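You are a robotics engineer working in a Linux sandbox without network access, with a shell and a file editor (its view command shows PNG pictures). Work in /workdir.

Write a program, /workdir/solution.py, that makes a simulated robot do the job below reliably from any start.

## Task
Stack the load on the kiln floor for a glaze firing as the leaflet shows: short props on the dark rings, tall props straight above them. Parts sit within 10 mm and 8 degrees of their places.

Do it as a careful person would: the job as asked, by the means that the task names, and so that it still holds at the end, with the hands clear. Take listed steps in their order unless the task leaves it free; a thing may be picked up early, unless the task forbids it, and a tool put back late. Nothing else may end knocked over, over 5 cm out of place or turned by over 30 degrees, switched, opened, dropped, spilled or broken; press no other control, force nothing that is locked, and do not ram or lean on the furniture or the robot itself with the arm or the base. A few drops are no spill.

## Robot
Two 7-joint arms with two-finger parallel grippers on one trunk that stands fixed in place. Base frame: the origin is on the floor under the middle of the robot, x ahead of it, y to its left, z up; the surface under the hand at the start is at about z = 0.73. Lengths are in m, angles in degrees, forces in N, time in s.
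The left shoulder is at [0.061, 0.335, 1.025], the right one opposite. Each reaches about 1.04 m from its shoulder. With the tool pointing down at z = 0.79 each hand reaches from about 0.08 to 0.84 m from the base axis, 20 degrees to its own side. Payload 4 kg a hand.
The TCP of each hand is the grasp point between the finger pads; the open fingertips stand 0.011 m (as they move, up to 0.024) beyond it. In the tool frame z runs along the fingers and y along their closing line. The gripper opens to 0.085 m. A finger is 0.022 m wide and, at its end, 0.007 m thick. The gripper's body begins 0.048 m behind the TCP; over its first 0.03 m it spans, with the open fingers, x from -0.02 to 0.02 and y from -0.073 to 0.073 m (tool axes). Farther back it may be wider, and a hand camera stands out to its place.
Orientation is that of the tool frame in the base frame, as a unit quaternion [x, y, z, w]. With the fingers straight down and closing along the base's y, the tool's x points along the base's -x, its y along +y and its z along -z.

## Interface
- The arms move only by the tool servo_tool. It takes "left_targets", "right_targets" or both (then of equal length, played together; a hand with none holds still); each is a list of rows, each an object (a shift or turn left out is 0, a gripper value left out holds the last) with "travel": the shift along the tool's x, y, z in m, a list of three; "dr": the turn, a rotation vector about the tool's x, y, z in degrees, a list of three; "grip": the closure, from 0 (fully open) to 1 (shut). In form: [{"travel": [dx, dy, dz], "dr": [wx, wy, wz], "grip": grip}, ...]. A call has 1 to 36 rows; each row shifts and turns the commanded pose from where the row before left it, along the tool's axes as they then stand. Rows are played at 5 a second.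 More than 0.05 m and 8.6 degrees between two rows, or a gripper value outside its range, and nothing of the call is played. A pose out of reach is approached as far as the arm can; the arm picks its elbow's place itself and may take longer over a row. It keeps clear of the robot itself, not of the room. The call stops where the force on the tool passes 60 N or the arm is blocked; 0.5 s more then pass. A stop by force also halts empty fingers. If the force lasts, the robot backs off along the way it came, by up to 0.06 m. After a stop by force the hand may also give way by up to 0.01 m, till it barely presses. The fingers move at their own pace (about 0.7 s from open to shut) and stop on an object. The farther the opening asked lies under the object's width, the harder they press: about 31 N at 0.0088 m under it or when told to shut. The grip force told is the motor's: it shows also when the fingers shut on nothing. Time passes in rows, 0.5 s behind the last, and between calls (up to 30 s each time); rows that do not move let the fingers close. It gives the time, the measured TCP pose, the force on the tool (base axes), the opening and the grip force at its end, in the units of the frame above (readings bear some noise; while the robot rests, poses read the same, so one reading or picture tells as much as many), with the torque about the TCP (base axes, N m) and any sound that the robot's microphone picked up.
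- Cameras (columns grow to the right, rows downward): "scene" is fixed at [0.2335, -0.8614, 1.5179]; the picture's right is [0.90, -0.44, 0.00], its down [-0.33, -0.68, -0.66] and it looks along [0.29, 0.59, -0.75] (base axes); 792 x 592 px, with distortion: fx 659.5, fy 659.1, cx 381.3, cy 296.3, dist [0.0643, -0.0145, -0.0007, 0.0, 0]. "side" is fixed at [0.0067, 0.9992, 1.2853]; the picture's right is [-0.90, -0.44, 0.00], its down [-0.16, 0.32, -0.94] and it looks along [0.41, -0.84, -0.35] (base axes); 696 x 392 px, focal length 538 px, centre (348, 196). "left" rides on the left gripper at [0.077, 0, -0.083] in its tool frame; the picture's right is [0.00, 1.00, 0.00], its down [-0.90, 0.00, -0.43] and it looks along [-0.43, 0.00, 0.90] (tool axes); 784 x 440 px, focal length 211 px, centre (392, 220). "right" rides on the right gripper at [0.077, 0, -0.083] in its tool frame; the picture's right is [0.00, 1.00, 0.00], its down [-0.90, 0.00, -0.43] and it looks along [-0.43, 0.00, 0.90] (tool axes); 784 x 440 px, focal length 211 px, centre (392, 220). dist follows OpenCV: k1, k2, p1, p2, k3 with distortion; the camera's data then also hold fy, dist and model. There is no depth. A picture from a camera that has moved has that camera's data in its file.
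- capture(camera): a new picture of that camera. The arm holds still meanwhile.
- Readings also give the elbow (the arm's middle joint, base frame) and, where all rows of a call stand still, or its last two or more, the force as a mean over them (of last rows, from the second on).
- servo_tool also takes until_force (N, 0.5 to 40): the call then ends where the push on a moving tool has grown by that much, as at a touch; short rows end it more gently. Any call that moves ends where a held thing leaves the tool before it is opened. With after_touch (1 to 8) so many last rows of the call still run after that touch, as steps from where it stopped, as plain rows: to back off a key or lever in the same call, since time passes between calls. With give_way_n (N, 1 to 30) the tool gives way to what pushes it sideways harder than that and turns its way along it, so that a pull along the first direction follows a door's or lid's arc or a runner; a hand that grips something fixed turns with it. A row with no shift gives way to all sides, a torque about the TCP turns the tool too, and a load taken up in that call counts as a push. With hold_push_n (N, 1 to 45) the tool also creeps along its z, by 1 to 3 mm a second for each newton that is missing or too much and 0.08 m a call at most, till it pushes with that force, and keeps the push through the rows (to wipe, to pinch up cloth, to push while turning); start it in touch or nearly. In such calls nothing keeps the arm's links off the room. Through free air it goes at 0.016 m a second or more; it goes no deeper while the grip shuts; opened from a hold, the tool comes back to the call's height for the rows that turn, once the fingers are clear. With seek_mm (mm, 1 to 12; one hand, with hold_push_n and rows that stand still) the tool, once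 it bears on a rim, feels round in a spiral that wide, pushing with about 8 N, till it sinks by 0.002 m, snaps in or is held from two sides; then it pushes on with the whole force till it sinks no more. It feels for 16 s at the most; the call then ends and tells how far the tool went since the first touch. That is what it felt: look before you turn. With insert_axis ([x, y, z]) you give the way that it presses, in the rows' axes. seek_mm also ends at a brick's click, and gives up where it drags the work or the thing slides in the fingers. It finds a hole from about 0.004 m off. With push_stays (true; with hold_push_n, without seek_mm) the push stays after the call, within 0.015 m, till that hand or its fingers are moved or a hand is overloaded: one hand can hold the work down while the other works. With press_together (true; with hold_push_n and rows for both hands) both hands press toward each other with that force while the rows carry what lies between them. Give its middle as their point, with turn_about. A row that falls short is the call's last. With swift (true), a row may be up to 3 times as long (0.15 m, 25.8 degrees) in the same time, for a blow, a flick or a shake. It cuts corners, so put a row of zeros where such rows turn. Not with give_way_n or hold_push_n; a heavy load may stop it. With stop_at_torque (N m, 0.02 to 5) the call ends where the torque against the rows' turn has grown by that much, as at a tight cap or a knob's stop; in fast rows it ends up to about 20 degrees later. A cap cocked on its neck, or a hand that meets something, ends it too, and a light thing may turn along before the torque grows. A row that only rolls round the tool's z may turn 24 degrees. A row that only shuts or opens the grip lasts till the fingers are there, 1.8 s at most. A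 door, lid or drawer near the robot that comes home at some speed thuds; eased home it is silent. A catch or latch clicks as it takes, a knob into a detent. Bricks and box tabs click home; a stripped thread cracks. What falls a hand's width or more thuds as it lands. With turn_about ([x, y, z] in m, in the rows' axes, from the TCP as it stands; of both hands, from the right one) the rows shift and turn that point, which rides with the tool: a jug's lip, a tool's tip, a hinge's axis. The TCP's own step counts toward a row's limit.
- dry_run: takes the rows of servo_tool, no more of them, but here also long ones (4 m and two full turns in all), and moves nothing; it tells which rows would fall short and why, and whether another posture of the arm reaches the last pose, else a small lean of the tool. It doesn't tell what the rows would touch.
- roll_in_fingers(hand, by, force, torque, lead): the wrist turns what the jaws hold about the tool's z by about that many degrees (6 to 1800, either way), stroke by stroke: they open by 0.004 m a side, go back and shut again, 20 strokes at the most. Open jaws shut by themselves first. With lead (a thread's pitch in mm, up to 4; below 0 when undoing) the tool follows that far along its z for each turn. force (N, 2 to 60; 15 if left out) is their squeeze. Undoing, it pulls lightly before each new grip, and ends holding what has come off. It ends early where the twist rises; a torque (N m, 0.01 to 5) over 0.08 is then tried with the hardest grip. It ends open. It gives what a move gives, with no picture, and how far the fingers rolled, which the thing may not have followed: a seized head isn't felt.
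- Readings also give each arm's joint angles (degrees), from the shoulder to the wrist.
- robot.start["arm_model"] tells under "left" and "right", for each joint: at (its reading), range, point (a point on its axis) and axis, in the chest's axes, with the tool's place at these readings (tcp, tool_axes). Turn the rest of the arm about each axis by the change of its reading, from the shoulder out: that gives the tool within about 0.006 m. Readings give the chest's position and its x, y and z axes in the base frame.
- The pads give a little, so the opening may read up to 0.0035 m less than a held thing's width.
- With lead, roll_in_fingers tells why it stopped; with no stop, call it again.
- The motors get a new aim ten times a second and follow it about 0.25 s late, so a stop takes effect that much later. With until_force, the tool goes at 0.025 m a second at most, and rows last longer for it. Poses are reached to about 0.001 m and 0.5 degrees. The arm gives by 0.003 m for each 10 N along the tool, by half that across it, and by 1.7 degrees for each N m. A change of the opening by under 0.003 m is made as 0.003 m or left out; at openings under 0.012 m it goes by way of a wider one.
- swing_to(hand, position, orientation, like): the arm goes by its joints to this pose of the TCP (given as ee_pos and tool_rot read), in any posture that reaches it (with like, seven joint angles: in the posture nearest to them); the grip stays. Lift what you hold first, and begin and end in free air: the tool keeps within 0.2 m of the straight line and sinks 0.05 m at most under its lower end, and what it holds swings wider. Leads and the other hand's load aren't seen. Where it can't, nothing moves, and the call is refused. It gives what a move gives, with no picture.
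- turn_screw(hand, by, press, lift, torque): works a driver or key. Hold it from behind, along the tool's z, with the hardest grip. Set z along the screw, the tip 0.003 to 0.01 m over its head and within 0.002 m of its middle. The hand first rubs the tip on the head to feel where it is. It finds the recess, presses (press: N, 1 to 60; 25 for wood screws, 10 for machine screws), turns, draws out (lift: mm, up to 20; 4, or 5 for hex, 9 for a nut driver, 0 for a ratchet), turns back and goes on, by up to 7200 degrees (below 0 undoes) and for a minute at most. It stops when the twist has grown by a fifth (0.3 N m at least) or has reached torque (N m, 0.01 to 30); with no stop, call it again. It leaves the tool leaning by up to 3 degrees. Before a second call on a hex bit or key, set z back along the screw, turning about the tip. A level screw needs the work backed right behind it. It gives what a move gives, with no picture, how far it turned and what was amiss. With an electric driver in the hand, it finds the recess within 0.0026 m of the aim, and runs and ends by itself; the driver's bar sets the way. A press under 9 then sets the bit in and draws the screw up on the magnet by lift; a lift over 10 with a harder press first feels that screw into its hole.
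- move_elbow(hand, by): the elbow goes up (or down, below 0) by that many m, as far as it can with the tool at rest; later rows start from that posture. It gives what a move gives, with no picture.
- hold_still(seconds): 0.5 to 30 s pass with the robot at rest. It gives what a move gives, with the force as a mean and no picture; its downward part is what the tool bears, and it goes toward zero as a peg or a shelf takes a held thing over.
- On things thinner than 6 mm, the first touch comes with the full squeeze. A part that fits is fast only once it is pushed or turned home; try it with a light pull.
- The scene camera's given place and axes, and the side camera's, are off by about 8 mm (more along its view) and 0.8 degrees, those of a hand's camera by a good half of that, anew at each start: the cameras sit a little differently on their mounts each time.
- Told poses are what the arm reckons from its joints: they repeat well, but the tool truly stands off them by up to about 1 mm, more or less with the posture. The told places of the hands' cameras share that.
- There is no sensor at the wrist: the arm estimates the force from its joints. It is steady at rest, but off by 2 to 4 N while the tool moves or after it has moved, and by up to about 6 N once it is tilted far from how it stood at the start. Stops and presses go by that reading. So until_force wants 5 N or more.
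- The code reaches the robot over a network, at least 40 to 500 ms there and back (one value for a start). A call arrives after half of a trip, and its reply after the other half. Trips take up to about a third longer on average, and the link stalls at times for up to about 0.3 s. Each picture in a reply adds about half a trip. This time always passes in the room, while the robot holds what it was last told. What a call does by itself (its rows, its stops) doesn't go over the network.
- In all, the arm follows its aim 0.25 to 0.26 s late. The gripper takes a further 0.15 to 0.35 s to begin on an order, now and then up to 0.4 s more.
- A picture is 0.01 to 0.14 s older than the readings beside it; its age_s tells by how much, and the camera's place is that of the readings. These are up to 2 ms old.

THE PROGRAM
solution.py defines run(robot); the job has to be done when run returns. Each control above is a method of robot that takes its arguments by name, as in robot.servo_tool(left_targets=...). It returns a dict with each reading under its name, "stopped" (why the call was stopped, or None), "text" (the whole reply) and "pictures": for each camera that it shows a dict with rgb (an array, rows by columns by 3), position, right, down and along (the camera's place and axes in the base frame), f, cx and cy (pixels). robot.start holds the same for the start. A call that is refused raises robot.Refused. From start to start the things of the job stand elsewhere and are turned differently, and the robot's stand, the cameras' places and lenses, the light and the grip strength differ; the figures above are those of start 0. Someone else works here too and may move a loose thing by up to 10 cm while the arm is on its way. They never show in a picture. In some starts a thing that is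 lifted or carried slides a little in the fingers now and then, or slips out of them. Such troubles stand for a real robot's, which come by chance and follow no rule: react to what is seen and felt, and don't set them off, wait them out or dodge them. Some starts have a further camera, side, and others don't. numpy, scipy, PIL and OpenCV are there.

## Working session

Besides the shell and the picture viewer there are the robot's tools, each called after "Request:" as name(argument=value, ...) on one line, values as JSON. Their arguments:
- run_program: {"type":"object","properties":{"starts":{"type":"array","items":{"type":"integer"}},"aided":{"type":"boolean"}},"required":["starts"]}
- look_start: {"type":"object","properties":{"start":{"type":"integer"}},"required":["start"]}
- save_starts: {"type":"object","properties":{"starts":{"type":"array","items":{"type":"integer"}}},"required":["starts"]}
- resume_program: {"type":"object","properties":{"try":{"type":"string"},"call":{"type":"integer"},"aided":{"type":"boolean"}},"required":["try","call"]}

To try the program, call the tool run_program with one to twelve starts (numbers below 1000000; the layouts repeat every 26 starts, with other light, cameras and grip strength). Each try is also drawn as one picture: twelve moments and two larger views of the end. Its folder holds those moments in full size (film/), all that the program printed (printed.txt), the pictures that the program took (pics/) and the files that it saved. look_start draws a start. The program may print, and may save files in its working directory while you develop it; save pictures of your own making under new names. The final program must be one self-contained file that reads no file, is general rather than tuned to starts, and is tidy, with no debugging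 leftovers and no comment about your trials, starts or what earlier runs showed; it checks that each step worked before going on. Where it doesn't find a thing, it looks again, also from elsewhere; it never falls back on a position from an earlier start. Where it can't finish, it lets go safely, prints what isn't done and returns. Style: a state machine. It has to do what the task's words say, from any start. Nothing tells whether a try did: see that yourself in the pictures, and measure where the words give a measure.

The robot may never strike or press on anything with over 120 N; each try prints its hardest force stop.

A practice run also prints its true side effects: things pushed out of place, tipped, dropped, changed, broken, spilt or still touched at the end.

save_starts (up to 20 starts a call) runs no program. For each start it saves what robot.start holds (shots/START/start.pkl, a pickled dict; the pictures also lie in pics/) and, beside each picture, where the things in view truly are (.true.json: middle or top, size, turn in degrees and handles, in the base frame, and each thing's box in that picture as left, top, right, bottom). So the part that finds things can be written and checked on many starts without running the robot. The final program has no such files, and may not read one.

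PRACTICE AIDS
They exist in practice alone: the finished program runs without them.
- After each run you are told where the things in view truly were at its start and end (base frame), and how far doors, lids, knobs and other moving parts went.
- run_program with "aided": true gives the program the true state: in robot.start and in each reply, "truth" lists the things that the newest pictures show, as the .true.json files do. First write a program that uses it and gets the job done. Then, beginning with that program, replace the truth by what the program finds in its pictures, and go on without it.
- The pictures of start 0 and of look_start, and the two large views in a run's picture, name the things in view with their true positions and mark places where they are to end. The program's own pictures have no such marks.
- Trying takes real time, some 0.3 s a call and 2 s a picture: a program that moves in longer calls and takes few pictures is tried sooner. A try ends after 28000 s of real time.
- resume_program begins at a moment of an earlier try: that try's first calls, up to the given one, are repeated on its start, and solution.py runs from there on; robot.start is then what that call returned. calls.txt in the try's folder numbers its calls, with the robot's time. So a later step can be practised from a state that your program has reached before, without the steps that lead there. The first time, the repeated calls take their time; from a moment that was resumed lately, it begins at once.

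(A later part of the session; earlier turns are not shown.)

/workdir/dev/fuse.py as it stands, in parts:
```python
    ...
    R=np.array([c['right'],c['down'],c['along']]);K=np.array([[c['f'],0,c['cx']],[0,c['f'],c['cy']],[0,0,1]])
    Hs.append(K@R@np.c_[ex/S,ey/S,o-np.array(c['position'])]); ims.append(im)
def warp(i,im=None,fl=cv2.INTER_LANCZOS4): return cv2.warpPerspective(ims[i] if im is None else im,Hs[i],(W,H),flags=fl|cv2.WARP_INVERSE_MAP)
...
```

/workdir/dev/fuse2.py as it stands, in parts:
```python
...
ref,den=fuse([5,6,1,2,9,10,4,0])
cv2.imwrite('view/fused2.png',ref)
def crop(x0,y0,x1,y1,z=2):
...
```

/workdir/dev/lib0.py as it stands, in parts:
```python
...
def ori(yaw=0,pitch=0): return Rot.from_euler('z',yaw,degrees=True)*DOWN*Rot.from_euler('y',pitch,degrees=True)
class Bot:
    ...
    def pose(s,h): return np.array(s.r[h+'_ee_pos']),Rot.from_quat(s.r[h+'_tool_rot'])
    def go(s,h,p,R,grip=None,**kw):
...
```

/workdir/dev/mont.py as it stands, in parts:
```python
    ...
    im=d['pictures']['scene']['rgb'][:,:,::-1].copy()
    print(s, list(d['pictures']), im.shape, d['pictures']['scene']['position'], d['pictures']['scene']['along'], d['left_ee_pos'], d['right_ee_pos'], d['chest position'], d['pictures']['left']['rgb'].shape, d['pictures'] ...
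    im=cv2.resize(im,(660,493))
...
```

Request:
run_program(starts=[0], aided=true)

```text
start 0: the program ran to its end; ended at 75 s after 61 calls; force stops 0; side effects: none; picture: runs/005_start0/film.png
truly, at the start (base frame, m): kiln floor middle [0.563, -0.1, 0.761], turned -90.0 degrees; short kiln prop middle [0.595, 0.281, 0.76], turned 114.0 degrees; short kiln prop middle [0.5, 0.277, 0.76], turned 127.0 degrees; short kiln prop middle [0.599, 0.043, 0.76], turned 8.0 degrees; vented kiln batt middle [0.605, 0.155, 0.751], turned -90.0 degrees; tall kiln prop middle [0.443, -0.616, 0.761], turned -114.0 degrees; tall kiln prop middle [0.409, -0.357, 0.77], turned 71.0 degrees; tall kiln prop middle [0.684, -0.519, 0.761], turned 37.0 degrees; vented kiln batt middle [0.605, -0.355, 0.751], turned -90.0 degrees; salt dish middle [0.416, 0.295, 0.752], turned -89.0 degrees; small tumbler middle [0.394, -0.479, 0.764], turned 40.0 degrees; salt dish middle [0.486, 0.193, 0.752], turned 13.0 degrees; small tumbler middle [0.48, -0.38, 0.764], turned -90.0 degrees; cone pack middle [0.39, 0.091, 0.756], turned -156.0 degrees; egg cup middle [0.469, -0.286, 0.76], turned -46.0 degrees; little jar middle [0.48, 0.09, 0.76], turned -90.0 degrees
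truly, at the end (base frame, m): kiln floor middle [0.563, -0.1, 0.761], turned -90.0 degrees; short kiln prop middle [0.595, 0.281, 0.76], turned 114.0 degrees; short kiln prop middle [0.5, 0.277, 0.76], turned 127.0 degrees; short kiln prop middle [0.599, 0.043, 0.76], turned 8.0 degrees; vented kiln batt middle [0.605, 0.155, 0.751], turned -90.0 degrees; tall kiln prop middle [0.443, -0.616, 0.761], turned -114.0 degrees; tall kiln prop middle [0.409, -0.357, 0.77], turned 71.0 degrees; tall kiln prop middle [0.684, -0.519, 0.761], turned 37.0 degrees; vented kiln batt middle [0.605, -0.355, 0.751], turned -90.0 degrees; salt dish middle [0.416, 0.295, 0.752], turned -89.0 degrees; small tumbler middle [0.394, -0.479, 0.764], turned 40.0 degrees; salt dish middle [0.486, 0.193, 0.752], turned 13.0 degrees; small tumbler middle [0.48, -0.38, 0.764], turned -90.0 degrees; cone pack middle [0.39, 0.091, 0.756], turned -156.0 degrees; egg cup middle [0.469, -0.286, 0.76], turned -46.0 degrees; little jar middle [0.48, 0.09, 0.76], turned -90.0 degrees
75.7, -95.0, 139.2, 95.2, 89.8, 66.0] [-0.4, -0.9, -0.4] 0.0853
left err [-0.   0.3 -2.1] [ 0.45 -0.04  0.08] None [12.1, 75.5, -87.0, 112.9, 93.9, 93.4, 55.7] [0.5, 0.4, 1.5] 0.0853
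left err [0.5 0.2 0.6] [0.09 0.08 0.13] None [23.9, 74.5, -86.7, 94.9, 92.4, 95.0, 62.2] [-0.1, 0.1, -0.7] 0.0853
left err [ 0.2 -0.6 -0.4] [0.23 0.08 0.04] None [36.9, 76.6, -84.0, 73.6, 94.2, 95.0, 70.8] [-1.9, -2.7, 1.1] 0.0853
left err [-0.5  1.9 -0.3] [-0.69 -0.34 -0.34] None [-12.4, 51.2, -103.1, 88.4, 51.0, 100.5, 95.6] [-0.4, 0.6, -0.4] 0.0853
left err [-1.2 -3.6 -0.4] [0.  0.  3.4] None [-19.8, 64.7, -123.9, 95.5, 57.7, 117.4, 175.1] [1.6, 0.3, -1.2] 0.0853
left err [-0.4 -0.1 -0.8] [ 0.27  0.42 -0.24] None [1.9, 101.5, -175.5, 105.1, 90.5, 115.9, 175.2] [2.6, 1.9, -1.3] 0.0853
right err [ 1.1 -0.1 -0.6] [-0.11  0.   -0.11] None [-18.6, 36.4, -75.6, 86.7, 35.3, 84.3, 122.1] [0.3, -0.6, -0.7] 0.0853
right err [-2.2  0.3 -0.1] [ 0.16 -0.   -7.87] None [-12.1, 67.9, -118.9, 87.4, 66.3, 117.5, 175.3] [0.2, -0.7, 0.6] 0.0853
right err [-3.1  0.8  0.2] [ 0.49 -0.16 -7.38] None [-12.3, 67.9, -119.2, 87.8, 66.3, 117.2, 175.4] [-0.1, -0.1, -0.1] 0.0644
right err [-3.1  0.7 -0.8] [ 0.49 -0.16 -7.38] None [-12.4, 68.0, -119.1, 88.0, 66.4, 117.1, 175.4] [0.7, 0.7, 0.7] 0.0641
right err [-4.4  1.2 -1.2] [ 0.32 -0.65 -6.89] None [-12.3, 67.8, -119.1, 88.5, 66.5, 117.1, 175.4] [1.6, 0.3, 0.0] 0.0423
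right err [-4.9  1.4 -1.2] [ 0.32 -0.65 -6.41] None [-12.2, 67.9, -119.2, 88.6, 66.4, 117.1, 175.7] [0.5, 0.0, -1.6] 0.042
right err [-5.7  1.8 -2.3] [ 0.32 -0.65 -6.41] None [-12.2, 68.0, -119.1, 88.8, 66.4, 117.0, 175.5] [-0.4, 0.3, -0.4] 0.0212
right err [-6.7  2.  -2.5] [ 0.32 -0.65 -6.41] None [-12.2, 67.9, -119.1, 89.0, 66.3, 116.9, 175.4] [-0.3, 0.5, -1.3] 0.0212
right err [-6.7  2.1 -2.4] [ 0.32 -0.65 -5.91] None [-12.2, 68.0, -119.2, 88.9, 66.3, 117.0, 175.8] [0.8, 0.6, -1.0] 0.0
right err [-8.2  1.7 -2.4] [ 0.32 -0.65 -5.91] None [-12.0, 68.3, -119.8, 89.2, 66.4, 117.4, 175.3] [1.1, -0.3, -1.1] 0.0
right err [ 0.9 -0.5 -0.7] [ 0.46 -0.23  0.34] None [-57.2, 53.9, -104.9, 92.8, 52.3, 99.9, 136.3] [-0.1, 0.0, -1.3] 0.0853
right err [ 0.7  0.1 -1. ] [-0.07  0.18 -0.36] None [-44.3, 60.8, -86.9, 131.8, 85.1, 68.0, 91.0] [0.5, 0.9, 1.0] 0.0853
right err [-0.5 -0.6  0.2] [0.07 0.07 0.36] None [-70.6, 64.3, -91.8, 134.7, 84.1, 66.8, 113.9] [1.2, 0.5, -0.4] 0.0853
right err [-0.2 -0.2  0.6] [-0.21 -0.17 -0.14] None [-88.2, 73.2, -90.3, 113.6, 81.2, 69.9, 153.8] [0.1, 0.7, -1.1] 0.0853
```

```bash
cd /workdir; d=$(ls -d runs/*start0 | tail -1); cat $d/printed.txt; ls $d $d/pics | tr '\n' ' '
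```

```text
right err [-0.5 -0.1 -0.4] [0.23 0.   0.  ] None [-60.3, 37.9, -88.4, 90.0, 37.7, 88.8, 151.6] [1.0, -0.8, -2.8] 0.0853
left err [-0.9 -0.2 -1.4] [0.11 0.   0.11] None [33.9, 61.3, -19.7, 40.8, 17.5, 79.9, 133.1] [1.3, 0.5, 0.1] 0.0853
left err [5.7 2.8 0.8] [-0.08  0.08 28.51] None [23.2, 78.3, -92.0, 42.1, 83.4, 99.9, 175.4] [1.4, 0.4, 1.1] 0.0853
left err [12.4 -6.3 -9.1] [-3.000e-02  1.200e-01  8.799e+01] None [23.6, 80.7, -99.5, 42.1, 90.6, 103.1, 175.5] [1.6, 1.2, 0.9] 0.0853
left err [  1.6  -1.8 -20. ] [-0.47 -0.13  0.25] None [23.7, 74.6, -102.9, 39.4, 89.8, 109.5, 174.8] [0.1, 1.2, 1.5] 0.0853
left err [ 0.1  0.2 -0.4] [0.65 0.24 0.  ] None [24.0, 79.0, -93.7, 40.3, 85.7, 101.3, 54.9] [2.3, 0.0, -0.9] 0.0853
left err [ 0.4  0.6 -1. ] [-0.34 -0.23 -0.34] None [-9.2, 81.2, -99.7, 108.8, 78.8, 95.8, 79.3] [3.0, 1.4, -0.7] 0.0853
left err [-1.1  0.4  0.2] [-0.46  0.11  0.23] None [-32.6, 80.9, -102.4, 119.7, 75.8, 95.7, 90.9] [2.0, 1.7, 1.1] 0.0853
left err [ 0.6 -1.  -2.9] [0.57 0.11 0.23] None [12.3, 78.2, -93.2, 86.9, 78.3, 94.3, 79.8] [1.3, 0.5, -1.3] 0.0853
left err [-1.1 -0.1 -0.1] [ 0.   -0.11 -0.23] None [30.4, 79.0, -90.1, 61.8, 80.4, 95.3, 87.6] [-0.3, 0.9, -1.3] 0.0853
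left err [ 0.4 -0.3  0.1] [-0.34  0.11 -0.34] None [-13.2, 81.1, -94.3, 76.1, 82.1, 96.0, 116.5] [1.0, 1.6, 1.5] 0.0853
left err [ 0.6  0.  -0.5] [ 0.39 -0.28  0.42] None [-2.4, 74.6, -89.7, 126.0, 94.4, 92.3, 56.0] [0.1, -1.2, -0.2] 0.0853
left err [ 0.3 -1.2 -0. ] [-0.52  0.19 -0.33] None [-26.0, 75.7, -95.0, 139.2, 95.2, 89.8, 66.0] [-0.4, -0.9, -0.4] 0.0853
left err [-0.   0.3 -2.1] [ 0.45 -0.04  0.08] None [12.1, 75.5, -87.0, 112.9, 93.9, 93.4, 55.7] [0.5, 0.4, 1.5] 0.0853
left err [0.5 0.2 0.6] [0.09 0.08 0.13] None [23.9, 74.5, -86.7, 94.9, 92.4, 95.0, 62.2] [-0.1, 0.1, -0.7] 0.0853
left err [ 0.2 -0.6 -0.4] [0.23 0.08 0.04] None [36.9, 76.6, -84.0, 73.6, 94.2, 95.0, 70.8] [-1.9, -2.7, 1.1] 0.0853
left err [-0.5  1.9 -0.3] [-0.69 -0.34 -0.34] None [-12.4, 51.2, -103.1, 88.4, 51.0, 100.5, 95.6] [-0.4, 0.6, -0.4] 0.0853
left err [-1.2 -3.6 -0.4] [0.  0.  3.4] None [-19.8, 64.7, -123.9, 95.5, 57.7, 117.4, 175.1] [1.6, 0.3, -1.2] 0.0853
left err [-0.4 -0.1 -0.8] [ 0.27  0.42 -0.24] None [1.9, 101.5, -175.5, 105.1, 90.5, 115.9, 175.2] [2.6, 1.9, -1.3] 0.0853
right err [ 1.1 -0.1 -0.6] [-0.11  0.   -0.11] None [-18.6, 36.4, -75.6, 86.7, 35.3, 84.3, 122.1] [0.3, -0.6, -0.7] 0.0853
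right err [-2.2  0.3 -0.1] [ 0.16 -0.   -7.87] None [-12.1, 67.9, -118.9, 87.4, 66.3, 117.5, 175.3] [0.2, -0.7, 0.6] 0.0853
right err [-3.1  0.8  0.2] [ 0.49 -0.16 -7.38] None [-12.3, 67.9, -119.2, 87.8, 66.3, 117.2, 175.4] [-0.1, -0.1, -0.1] 0.0644
right err [-3.1  0.7 -0.8] [ 0.49 -0.16 -7.38] None [-12.4, 68.0, -119.1, 88.0, 66.4, 117.1, 175.4] [0.7, 0.7, 0.7] 0.0641
right err [-4.4  1.2 -1.2] [ 0.32 -0.65 -6.89] None [-12.3, 67.8, -119.1, 88.5, 66.5, 117.1, 175.4] [1.6, 0.3, 0.0] 0.0423
right err [-4.9  1.4 -1.2] [ 0.32 -0.65 -6.41] None [-12.2, 67.9, -119.2, 88.6, 66.4, 117.1, 175.7] [0.5, 0.0, -1.6] 0.042
right err [-5.7  1.8 -2.3] [ 0.32 -0.65 -6.41] None [-12.2, 68.0, -119.1, 88.8, 66.4, 117.0, 175.5] [-0.4, 0.3, -0.4] 0.0212
right err [-6.7  2.  -2.5] [ 0.32 -0.65 -6.41] None [-12.2, 67.9, -119.1, 89.0, 66.3, 116.9, 175.4] [-0.3, 0.5, -1.3] 0.0212
right err [-6.7  2.1 -2.4] [ 0.32 -0.65 -5.91] None [-12.2, 68.0, -119.2, 88.9, 66.3, 117.0, 175.8] [0.8, 0.6, -1.0] 0.0
right err [-8.2  1.7 -2.4] [ 0.32 -0.65 -5.91] None [-12.0, 68.3, -119.8, 89.2, 66.4, 117.4, 175.3] [1.1, -0.3, -1.1] 0.0
right err [ 0.9 -0.5 -0.7] [ 0.46 -0.23  0.34] None [-57.2, 53.9, -104.9, 92.8, 52.3, 99.9, 136.3] [-0.1, 0.0, -1.3] 0.0853
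right err [ 0.7  0.1 -1. ] [-0.07  0.18 -0.36] None [-44.3, 60.8, -86.9, 131.8, 85.1, 68.0, 91.0] [0.5, 0.9, 1.0] 0.0853
right err [-0.5 -0.6  0.2] [0.07 0.07 0.36] None [-70.6, 64.3, -91.8, 134.7, 84.1, 66.8, 113.9] [1.2, 0.5, -0.4] 0.0853
right err [-0.2 -0.2  0.6] [-0.21 -0.17 -0.14] None [-88.2, 73.2, -90.3, 113.6, 81.2, 69.9, 153.8] [0.1, 0.7, -1.1] 0.0853
runs/005_start0: calls.txt film film.png pics printed.txt shots.pkl solution.py  runs/005_start0/pics: 000_left.json 000_left.png 000_right.json 000_right.png 000_scene.json 000_scene.png 000_side.json 000_side.png 003_left.json 003_left.png 006_left.json 006_left.png 008_left.json 008_left.png 010_left.json 010_left.png 013_left.json 013_left.png 015_left.json 015_left.png 017_left.json 017_left.png 020_left.json 020_left.png 022_left.json 022_left.png 025_left.json 025_left.png 027_left.json 027_left.png 029_left.json 029_left.png 032_left.json 032_left.png 034_left.json 034_left.png 036_left.json 036_left.png 043_left.json 043_left.png 046_left.json 046_left.png 049_left.json 049_left.png 050_right.json 050_right.png 054_left.json 054_left.png 055_right.json 055_right.png 058_left.json 058_left.png 059_right.json 059_right.png 063_left.json 063_left.png 064_right.json 064_right.png 068_right.json 068_right.png 070_right.json 070_right.png 072_right.json 072_right.png 
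```

```bash
cd /workdir; cat > dev/grid.py <<'E'
import sys,cv2,numpy as np
out=sys.argv[1]; cols=int(sys.argv[2]); z=float(sys.argv[3]); fs=sys.argv[4:]
ims=[]
for f in fs:
    im=cv2.imread(f); im=cv2.resize(im,(int(784*z),int(784*z*im.shape[0]/im.shape[1])),interpolation=cv2.INTER_CUBIC if z>1 else cv2.INTER_AREA)
    cv2.putText(im,f.split('/')[-1],(3,14),0,0.5,(0,255,0),1); ims.append(im)
h=max(i.shape[0] for i in ims); ims=[np.pad(i,((0,h-i.shape[0]),(0,0),(0,0))) for i in ims]
while len(ims)%cols: ims.append(ims[0]*0)
cv2.imwrite(out,np.vstack([np.hstack(ims[i:i+cols]) for i in range(0,len(ims),cols)]))
E
d=runs/005_start0/pics; python3 dev/grid.py view/a.png 2 1.25 $d/{003,015,020,025,027,032}_left.png; python3 dev/grid.py view/b.png 2 1.0 $d/{043,046,063}_left.png $d/{064,068,072}_right.png
```

```text
(no output)
```

View /workdir/view/a.png

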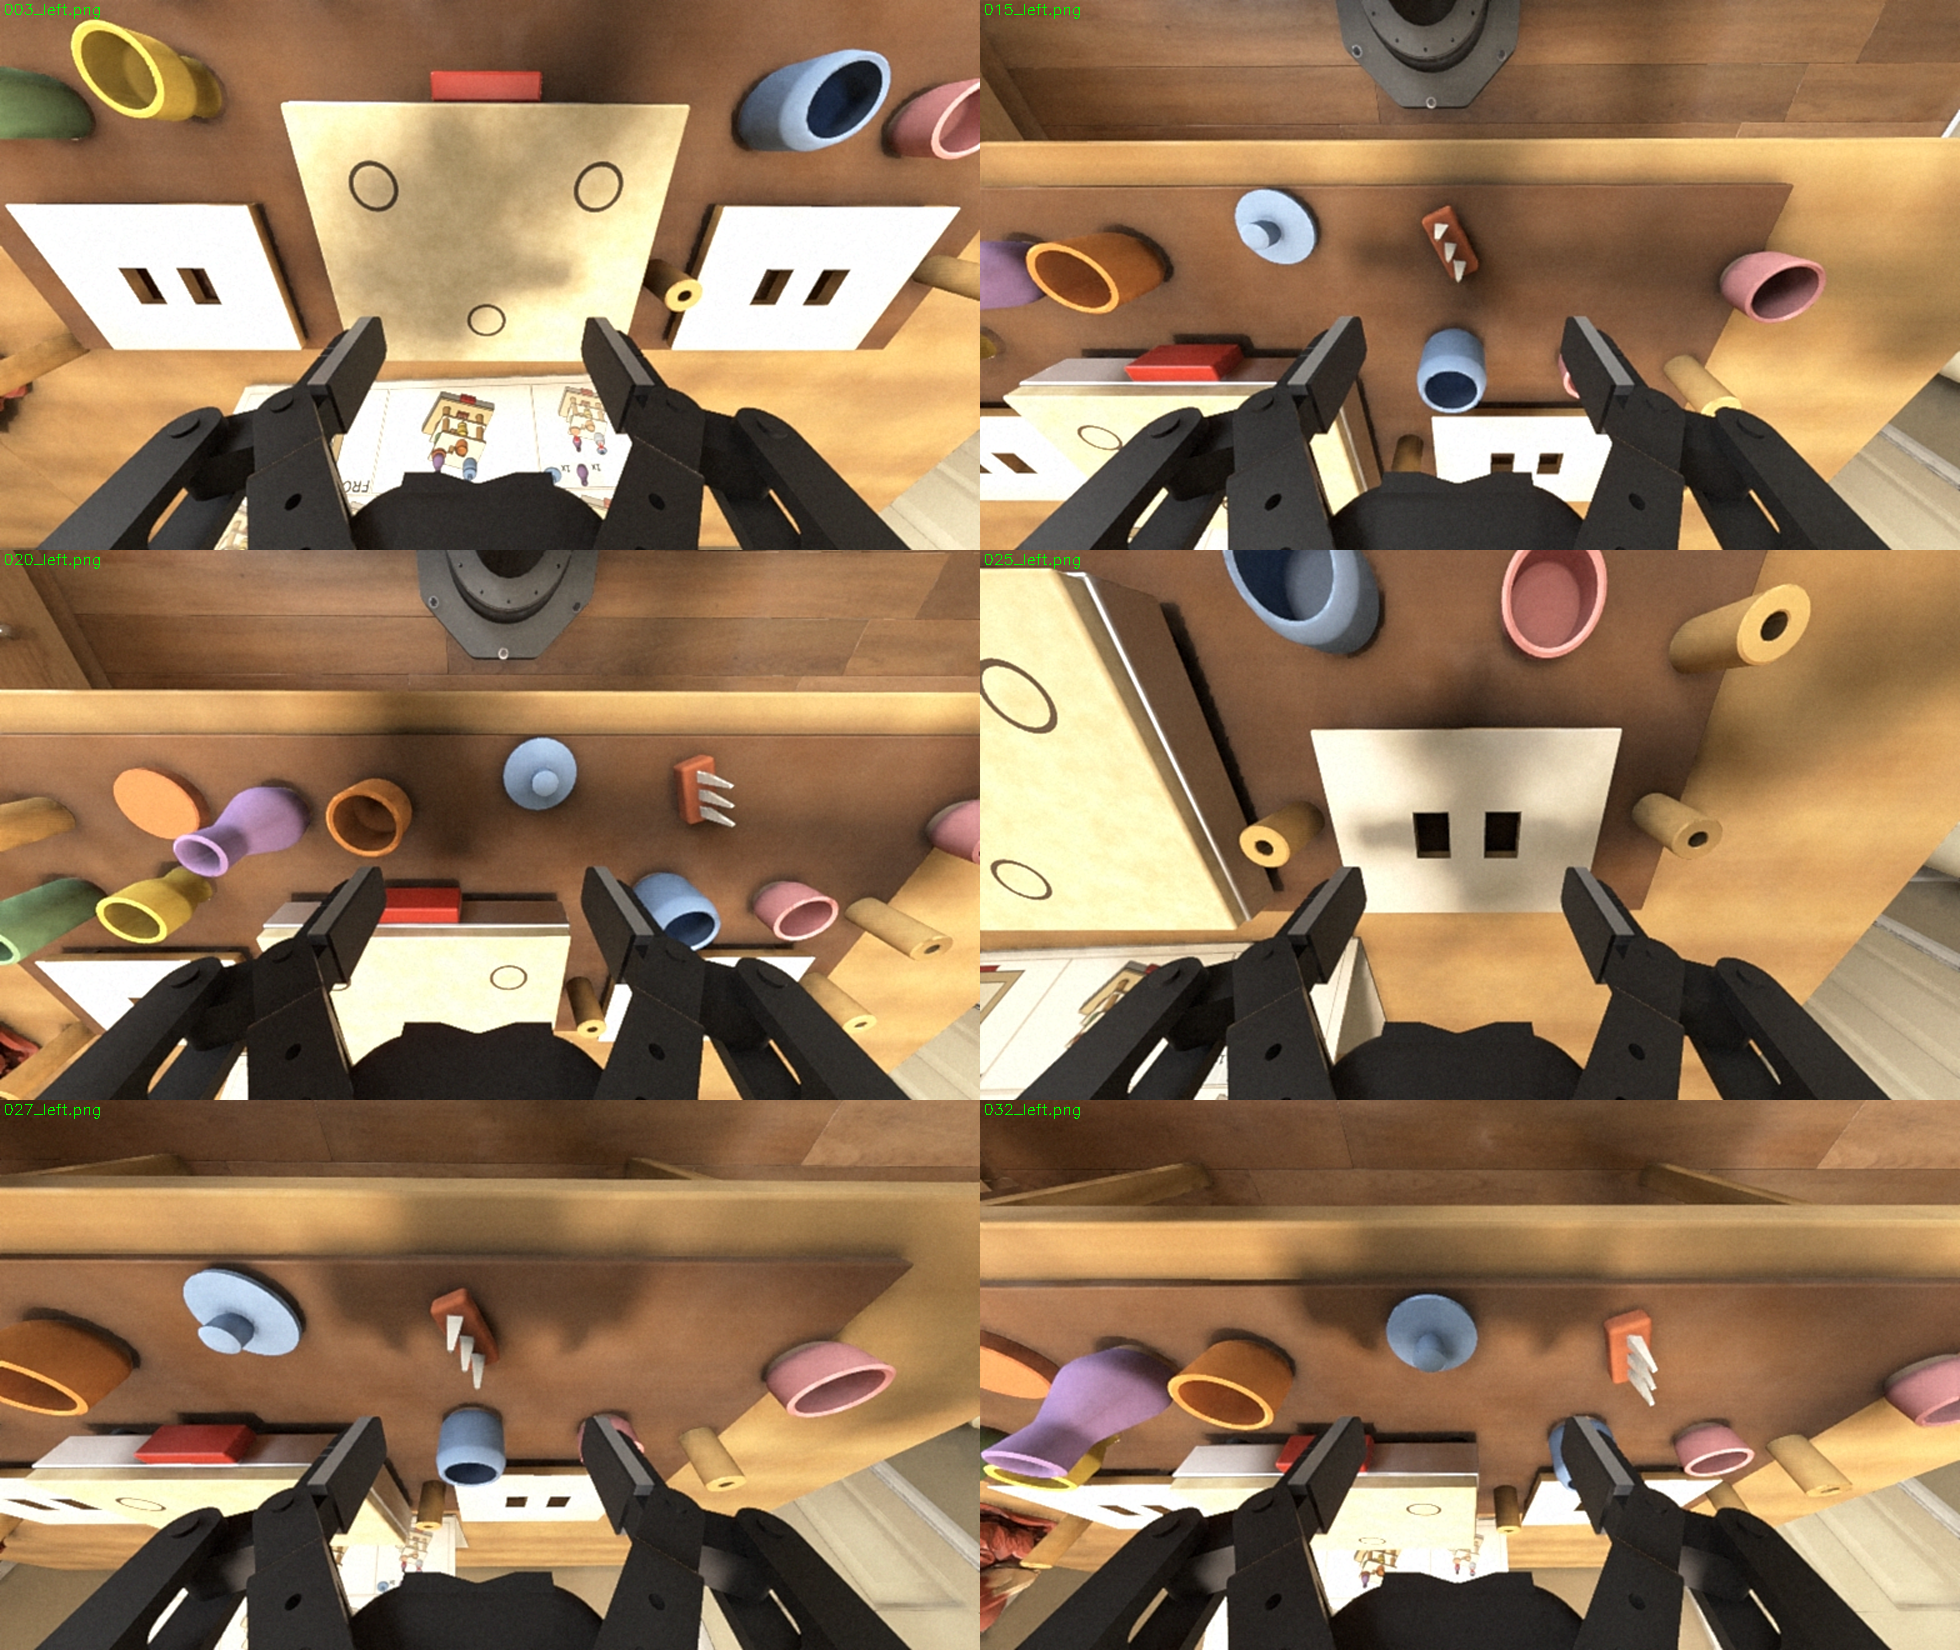

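View /workdir/view/b.png

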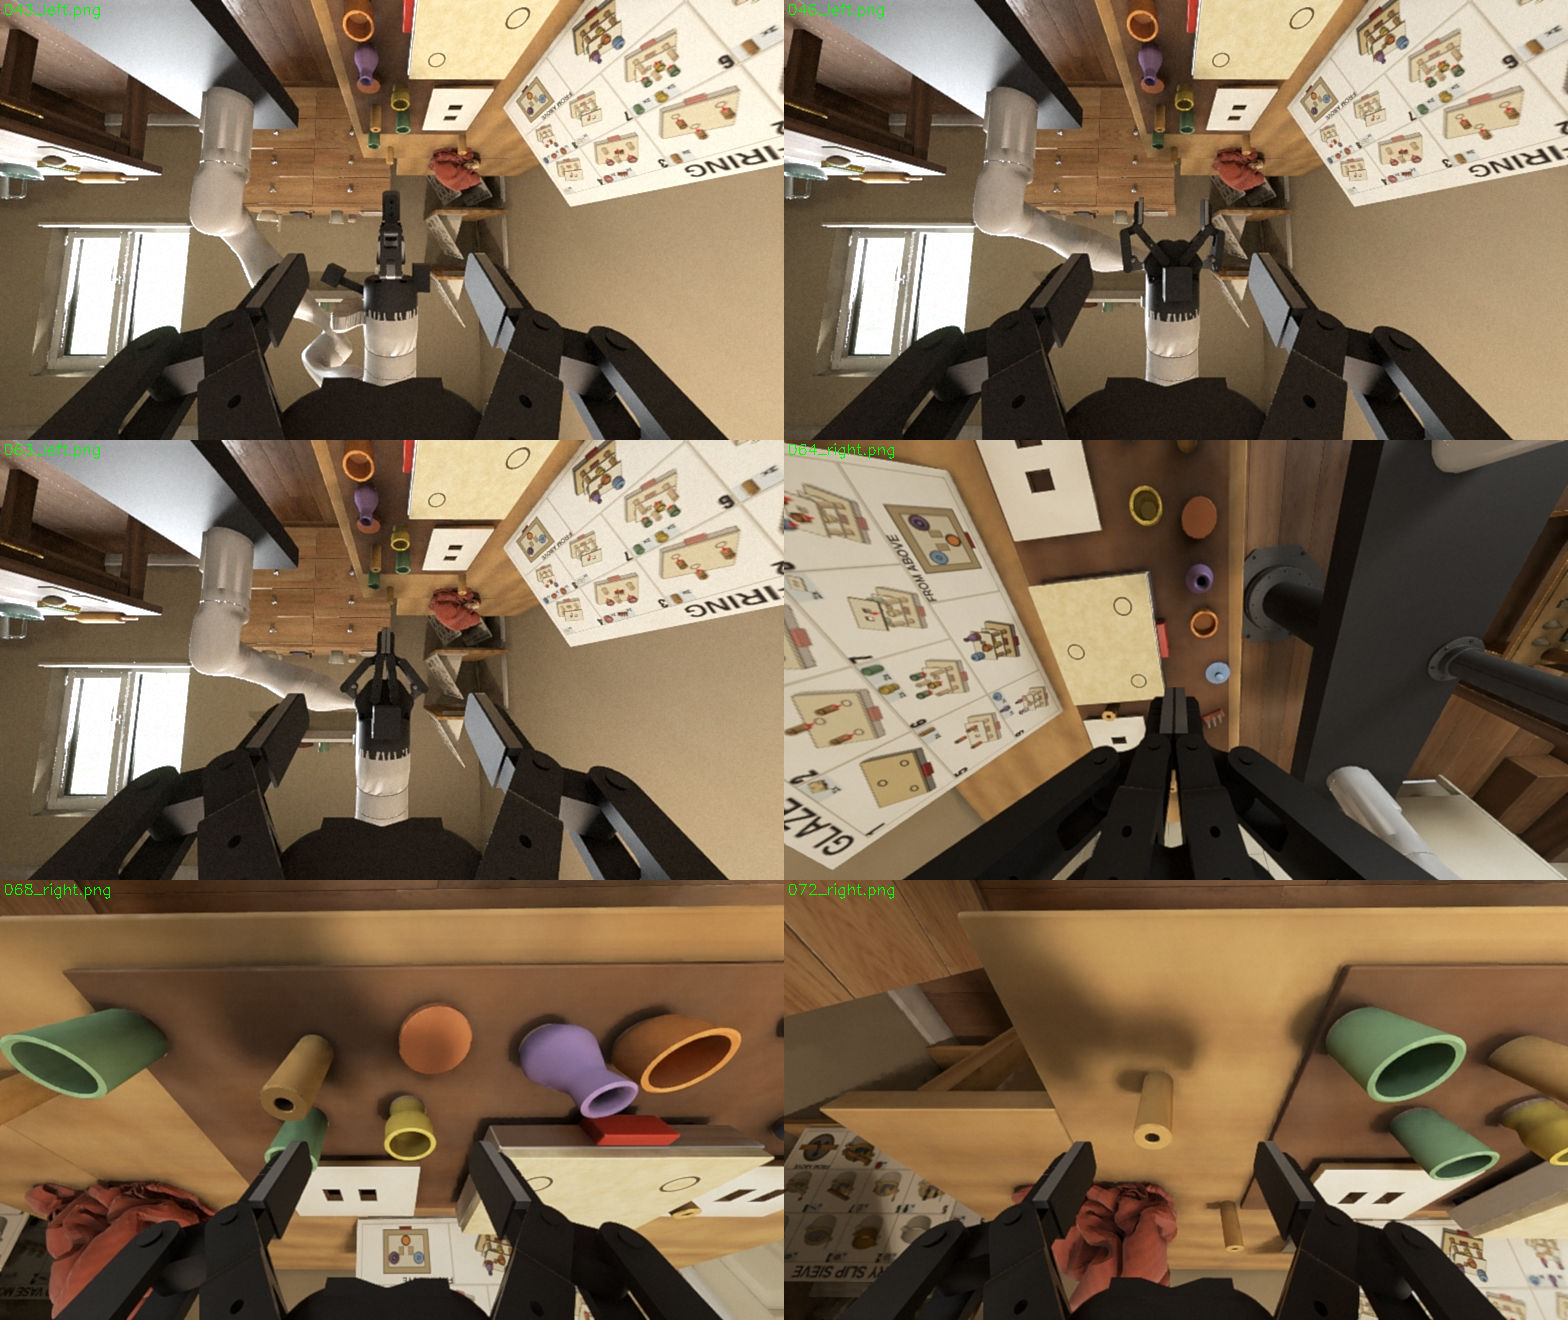

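```bash
cd /workdir; cat > dev/g1.py <<'E'
import pickle,numpy as np,cv2
from scipy.spatial.transform import Rotation as Rot
S=pickle.load(open('runs/005_start0/shots.pkl','rb'))
def plane(s,o,ex,ey,rx,ry,sc=3000):
    c=s['pic'];R=np.array([c['right'],c['down'],c['along']]);K=np.array([[c['f'],0,c['cx']-.5],[0,c['f'],c['cy']-.5],[0,0,1]])
    o=o+ex*rx[0]+ey*ry[0]
    H=K@R@np.c_[ex/sc,ey/sc,o-c['position']]
    im=cv2.warpPerspective(c['rgb'][:,:,::-1],H,(int((rx[1]-rx[0])*sc),int((ry[1]-ry[0])*sc)),flags=cv2.INTER_CUBIC|cv2.WARP_INVERSE_MAP)
    im=(255*(im/255.)**0.6).astype(np.uint8)
    for x in np.arange(-0.3,0.3,0.02):
        u=int((x-rx[0])*sc);v=int((x-ry[0])*sc)
        im[::4,np.clip(u,0,im.shape[1]-1)]=(0,255,0);im[np.clip(v,0,im.shape[0]-1),::4]=(0,255,0)
        cv2.putText(im,str(round(x*1000)),(u,12),0,.4,(0,0,255));cv2.putText(im,str(round(x*1000)),(0,v),0,.4,(0,0,255))
    return im
out=[]
for i,ax in ((15,0),(16,1),(19,1)):
    s=S[i];p=np.array(s['read']['right_ee_pos']);R=Rot.from_quat(s['read']['right_tool_rot']).as_matrix()
    print(s['cam'],s['read']['right_finger_gap'])
    out.append(plane(s,p,R[:,ax],R[:,2],(-.11,.11),(-.26,.04)))
cv2.imwrite('view/a.png',np.hstack(out))
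cs=[]
for i,(u,v) in ((5,(375,195)),(7,(565,195)),(10,(372,190)),(12,(520,205))):
    cs.append(cv2.resize(S[i]['pic']['rgb'][v-50:v+50,u-45:u+45,::-1],None,fx=5,fy=5,interpolation=cv2.INTER_CUBIC))
L=cv2.imread('view/fused2.png')
cs2=[cv2.resize(L[v-50:v+50,u-60:u+60],(600,500),interpolation=cv2.INTER_CUBIC) for u,v in((1478,245),(1390,447),(1918,510))]
cv2.imwrite('view/b.png',np.vstack([np.hstack(cs),np.hstack(cs2)]))
E
python3 dev/g1.py
```

```text
left 0.0853
left 0.0853
left 0.042
```

View /workdir/view/a.png

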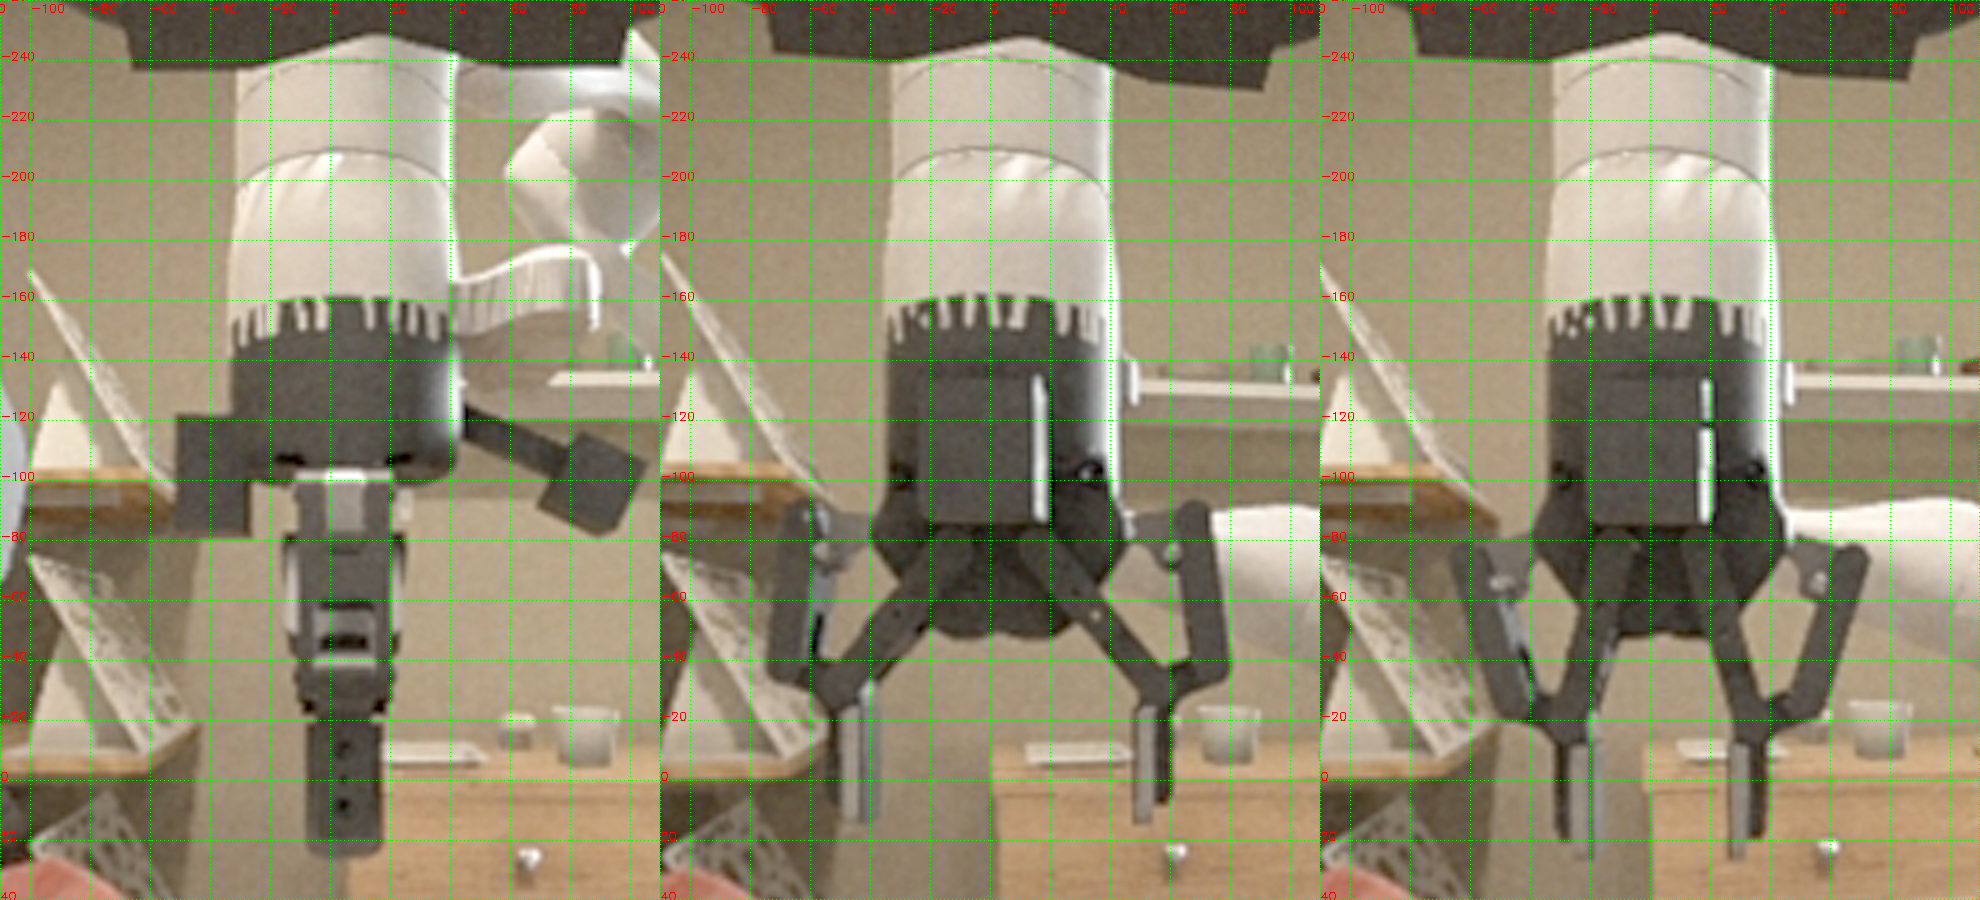

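View /workdir/view/b.png

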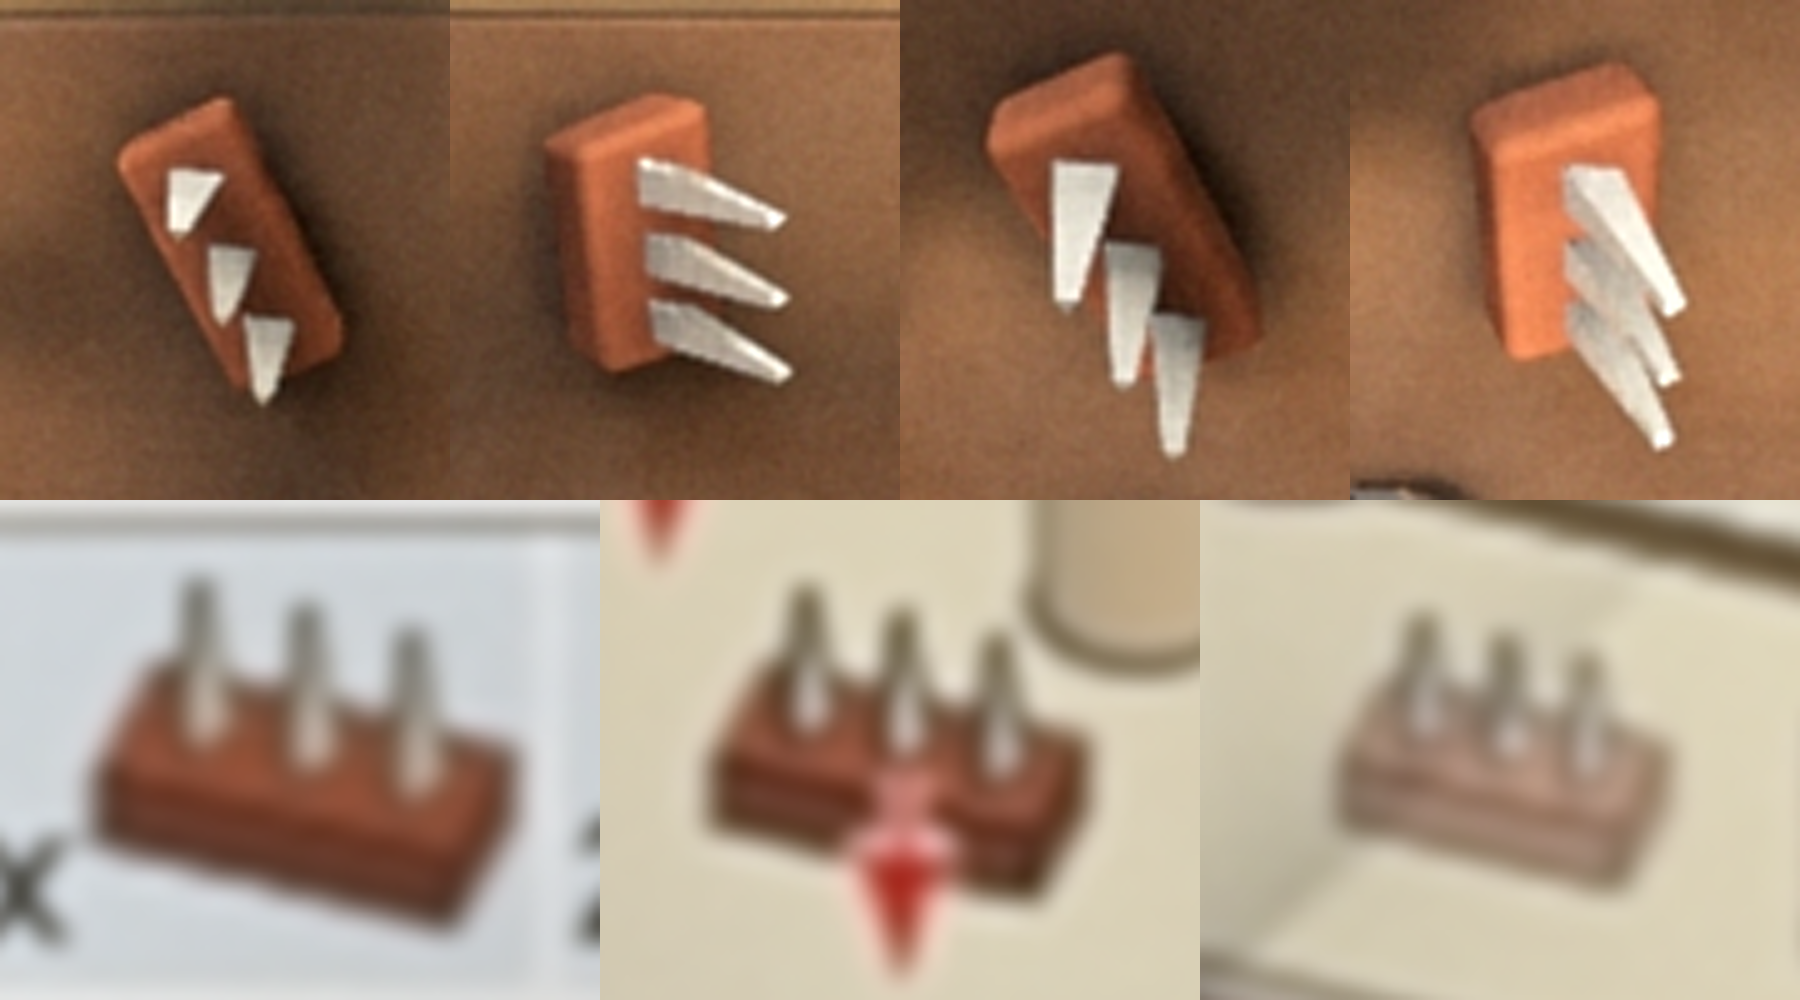

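```bash
cd /workdir; cat dev/lib0.py > solution.py; cat >> solution.py <<'E'
def run(robot):
    b=Bot(robot)
    def show(r): print({k:v for k,v in r.items() if k not in('pictures','truth') and not k.startswith('right') and not k.startswith('chest') and k!='text'}, 'TEXT', [l for l in r['text'].split('\n') if not l.startswith(('left_','right_','chest'))], list(r.get('pictures',[])))
    def rows(h,*poses):
        p0,R0=b.pose(h);out=[]
        for p,R in poses:
            out.append({'travel':R0.inv().apply(np.array(p)-p0).tolist(),'dr':np.degrees((R0.inv()*R).as_rotvec()).tolist()}); p0,R0=np.array(p),R
        return out
    show(robot.dry_run(left_targets=rows('left',([0.45,0.3,0.9],ori(30)),([0.45,0.3,0.8],ori(30)))))
    show(robot.dry_run(left_targets=rows('left',([0.21,0.34,0.9],ori(90)),([0.21,0.34,0.77],ori(90)))))
    show(robot.dry_run(left_targets=rows('left',([0.45,0.3,0.9],ori(-120)),([0.45,0.3,0.8],ori(-120)))))
    show(robot.dry_run(right_targets=rows('right',([0.45,0.1,1.04],ori(0)))))
    show(robot.dry_run(left_targets=rows('left',([0.21,0.34,0.9],ori(0,20)),([0.21,0.34,0.77],ori(0,20)))))
    show(robot.dry_run(left_targets=rows('left',([0.21,0.34,0.9],ori(170,-20)),([0.21,0.34,0.77],ori(170,-20)))))
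    show(robot.dry_run(left_targets=[{'dr':[0,0,-250]}]))
    b.go('right',[0.45,-0.45,1.1],ori())
    for p,y in [((0.45,0.3,0.95),0),((0.45,0.3,0.95),90),((0.45,0.3,0.95),180),((0.56,-0.1,0.95),180),((0.56,-0.1,0.95),90),((0.33,0.33,0.95),90),((0.33,0.33,0.85),90),((0.45,0.3,0.95),0)]:
        b.go('left',p,ori(y)); print(b.r['t'],b.r['left_elbow'])
        for k in range(2):
            p0=b.pose('left')[0]; b.r=robot.hold_still(seconds=0.5); print('  settle',np.round((b.pose('left')[0]-p0)*1000,1))
    b.r=robot.move_elbow(hand='left',by=0.3); show(b.r)
    b.r=robot.move_elbow(hand='left',by=-0.05); show(b.r)
    b.go('left',[0.45,0.3,1.1],ori(0))
    b.r=robot.swing_to(hand='left',position=[0.5,0.1,1.1],orientation=ori(150).as_quat().tolist(),like=[0,30,-40,80,20,80,0]); show(b.r)
    b.r=robot.swing_to(hand='left',position=[0.5,0.1,1.1],orientation=ori(-90).as_quat().tolist(),like=[0,30,-40,80,20,80,-130]); show(b.r)
    p0=b.pose('left')[0]
    for k in range(4):
        b.r=robot.servo_tool(left_targets=[{}]); print(np.round((b.pose('left')[0]-p0)*1000,1),b.r['left_tool_rot'],b.r['t'])
    for k in range(6):
        b.r=robot.servo_tool(left_targets=[{'travel':[0,0,0.0005]},{}]); print(np.round((b.pose('left')[0]-p0)*1000,1),b.r['left_tool_rot'],b.r['t'])
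    for k in range(4):
        b.go('left',[0.5,0.15,1.05],ori(-90))
    show(robot.capture(camera='left'))
    for g in (0.1,0.2,0.3,0.4,0.5,0.6,0.7,0.8,0.9,0.6,0.3,0):
        b.r=robot.servo_tool(left_targets=[{'grip':g}]); print(g,b.r['left_finger_gap'],b.r['left_grip_force'],b.r['t'])
E
```

```text
(no output)
```

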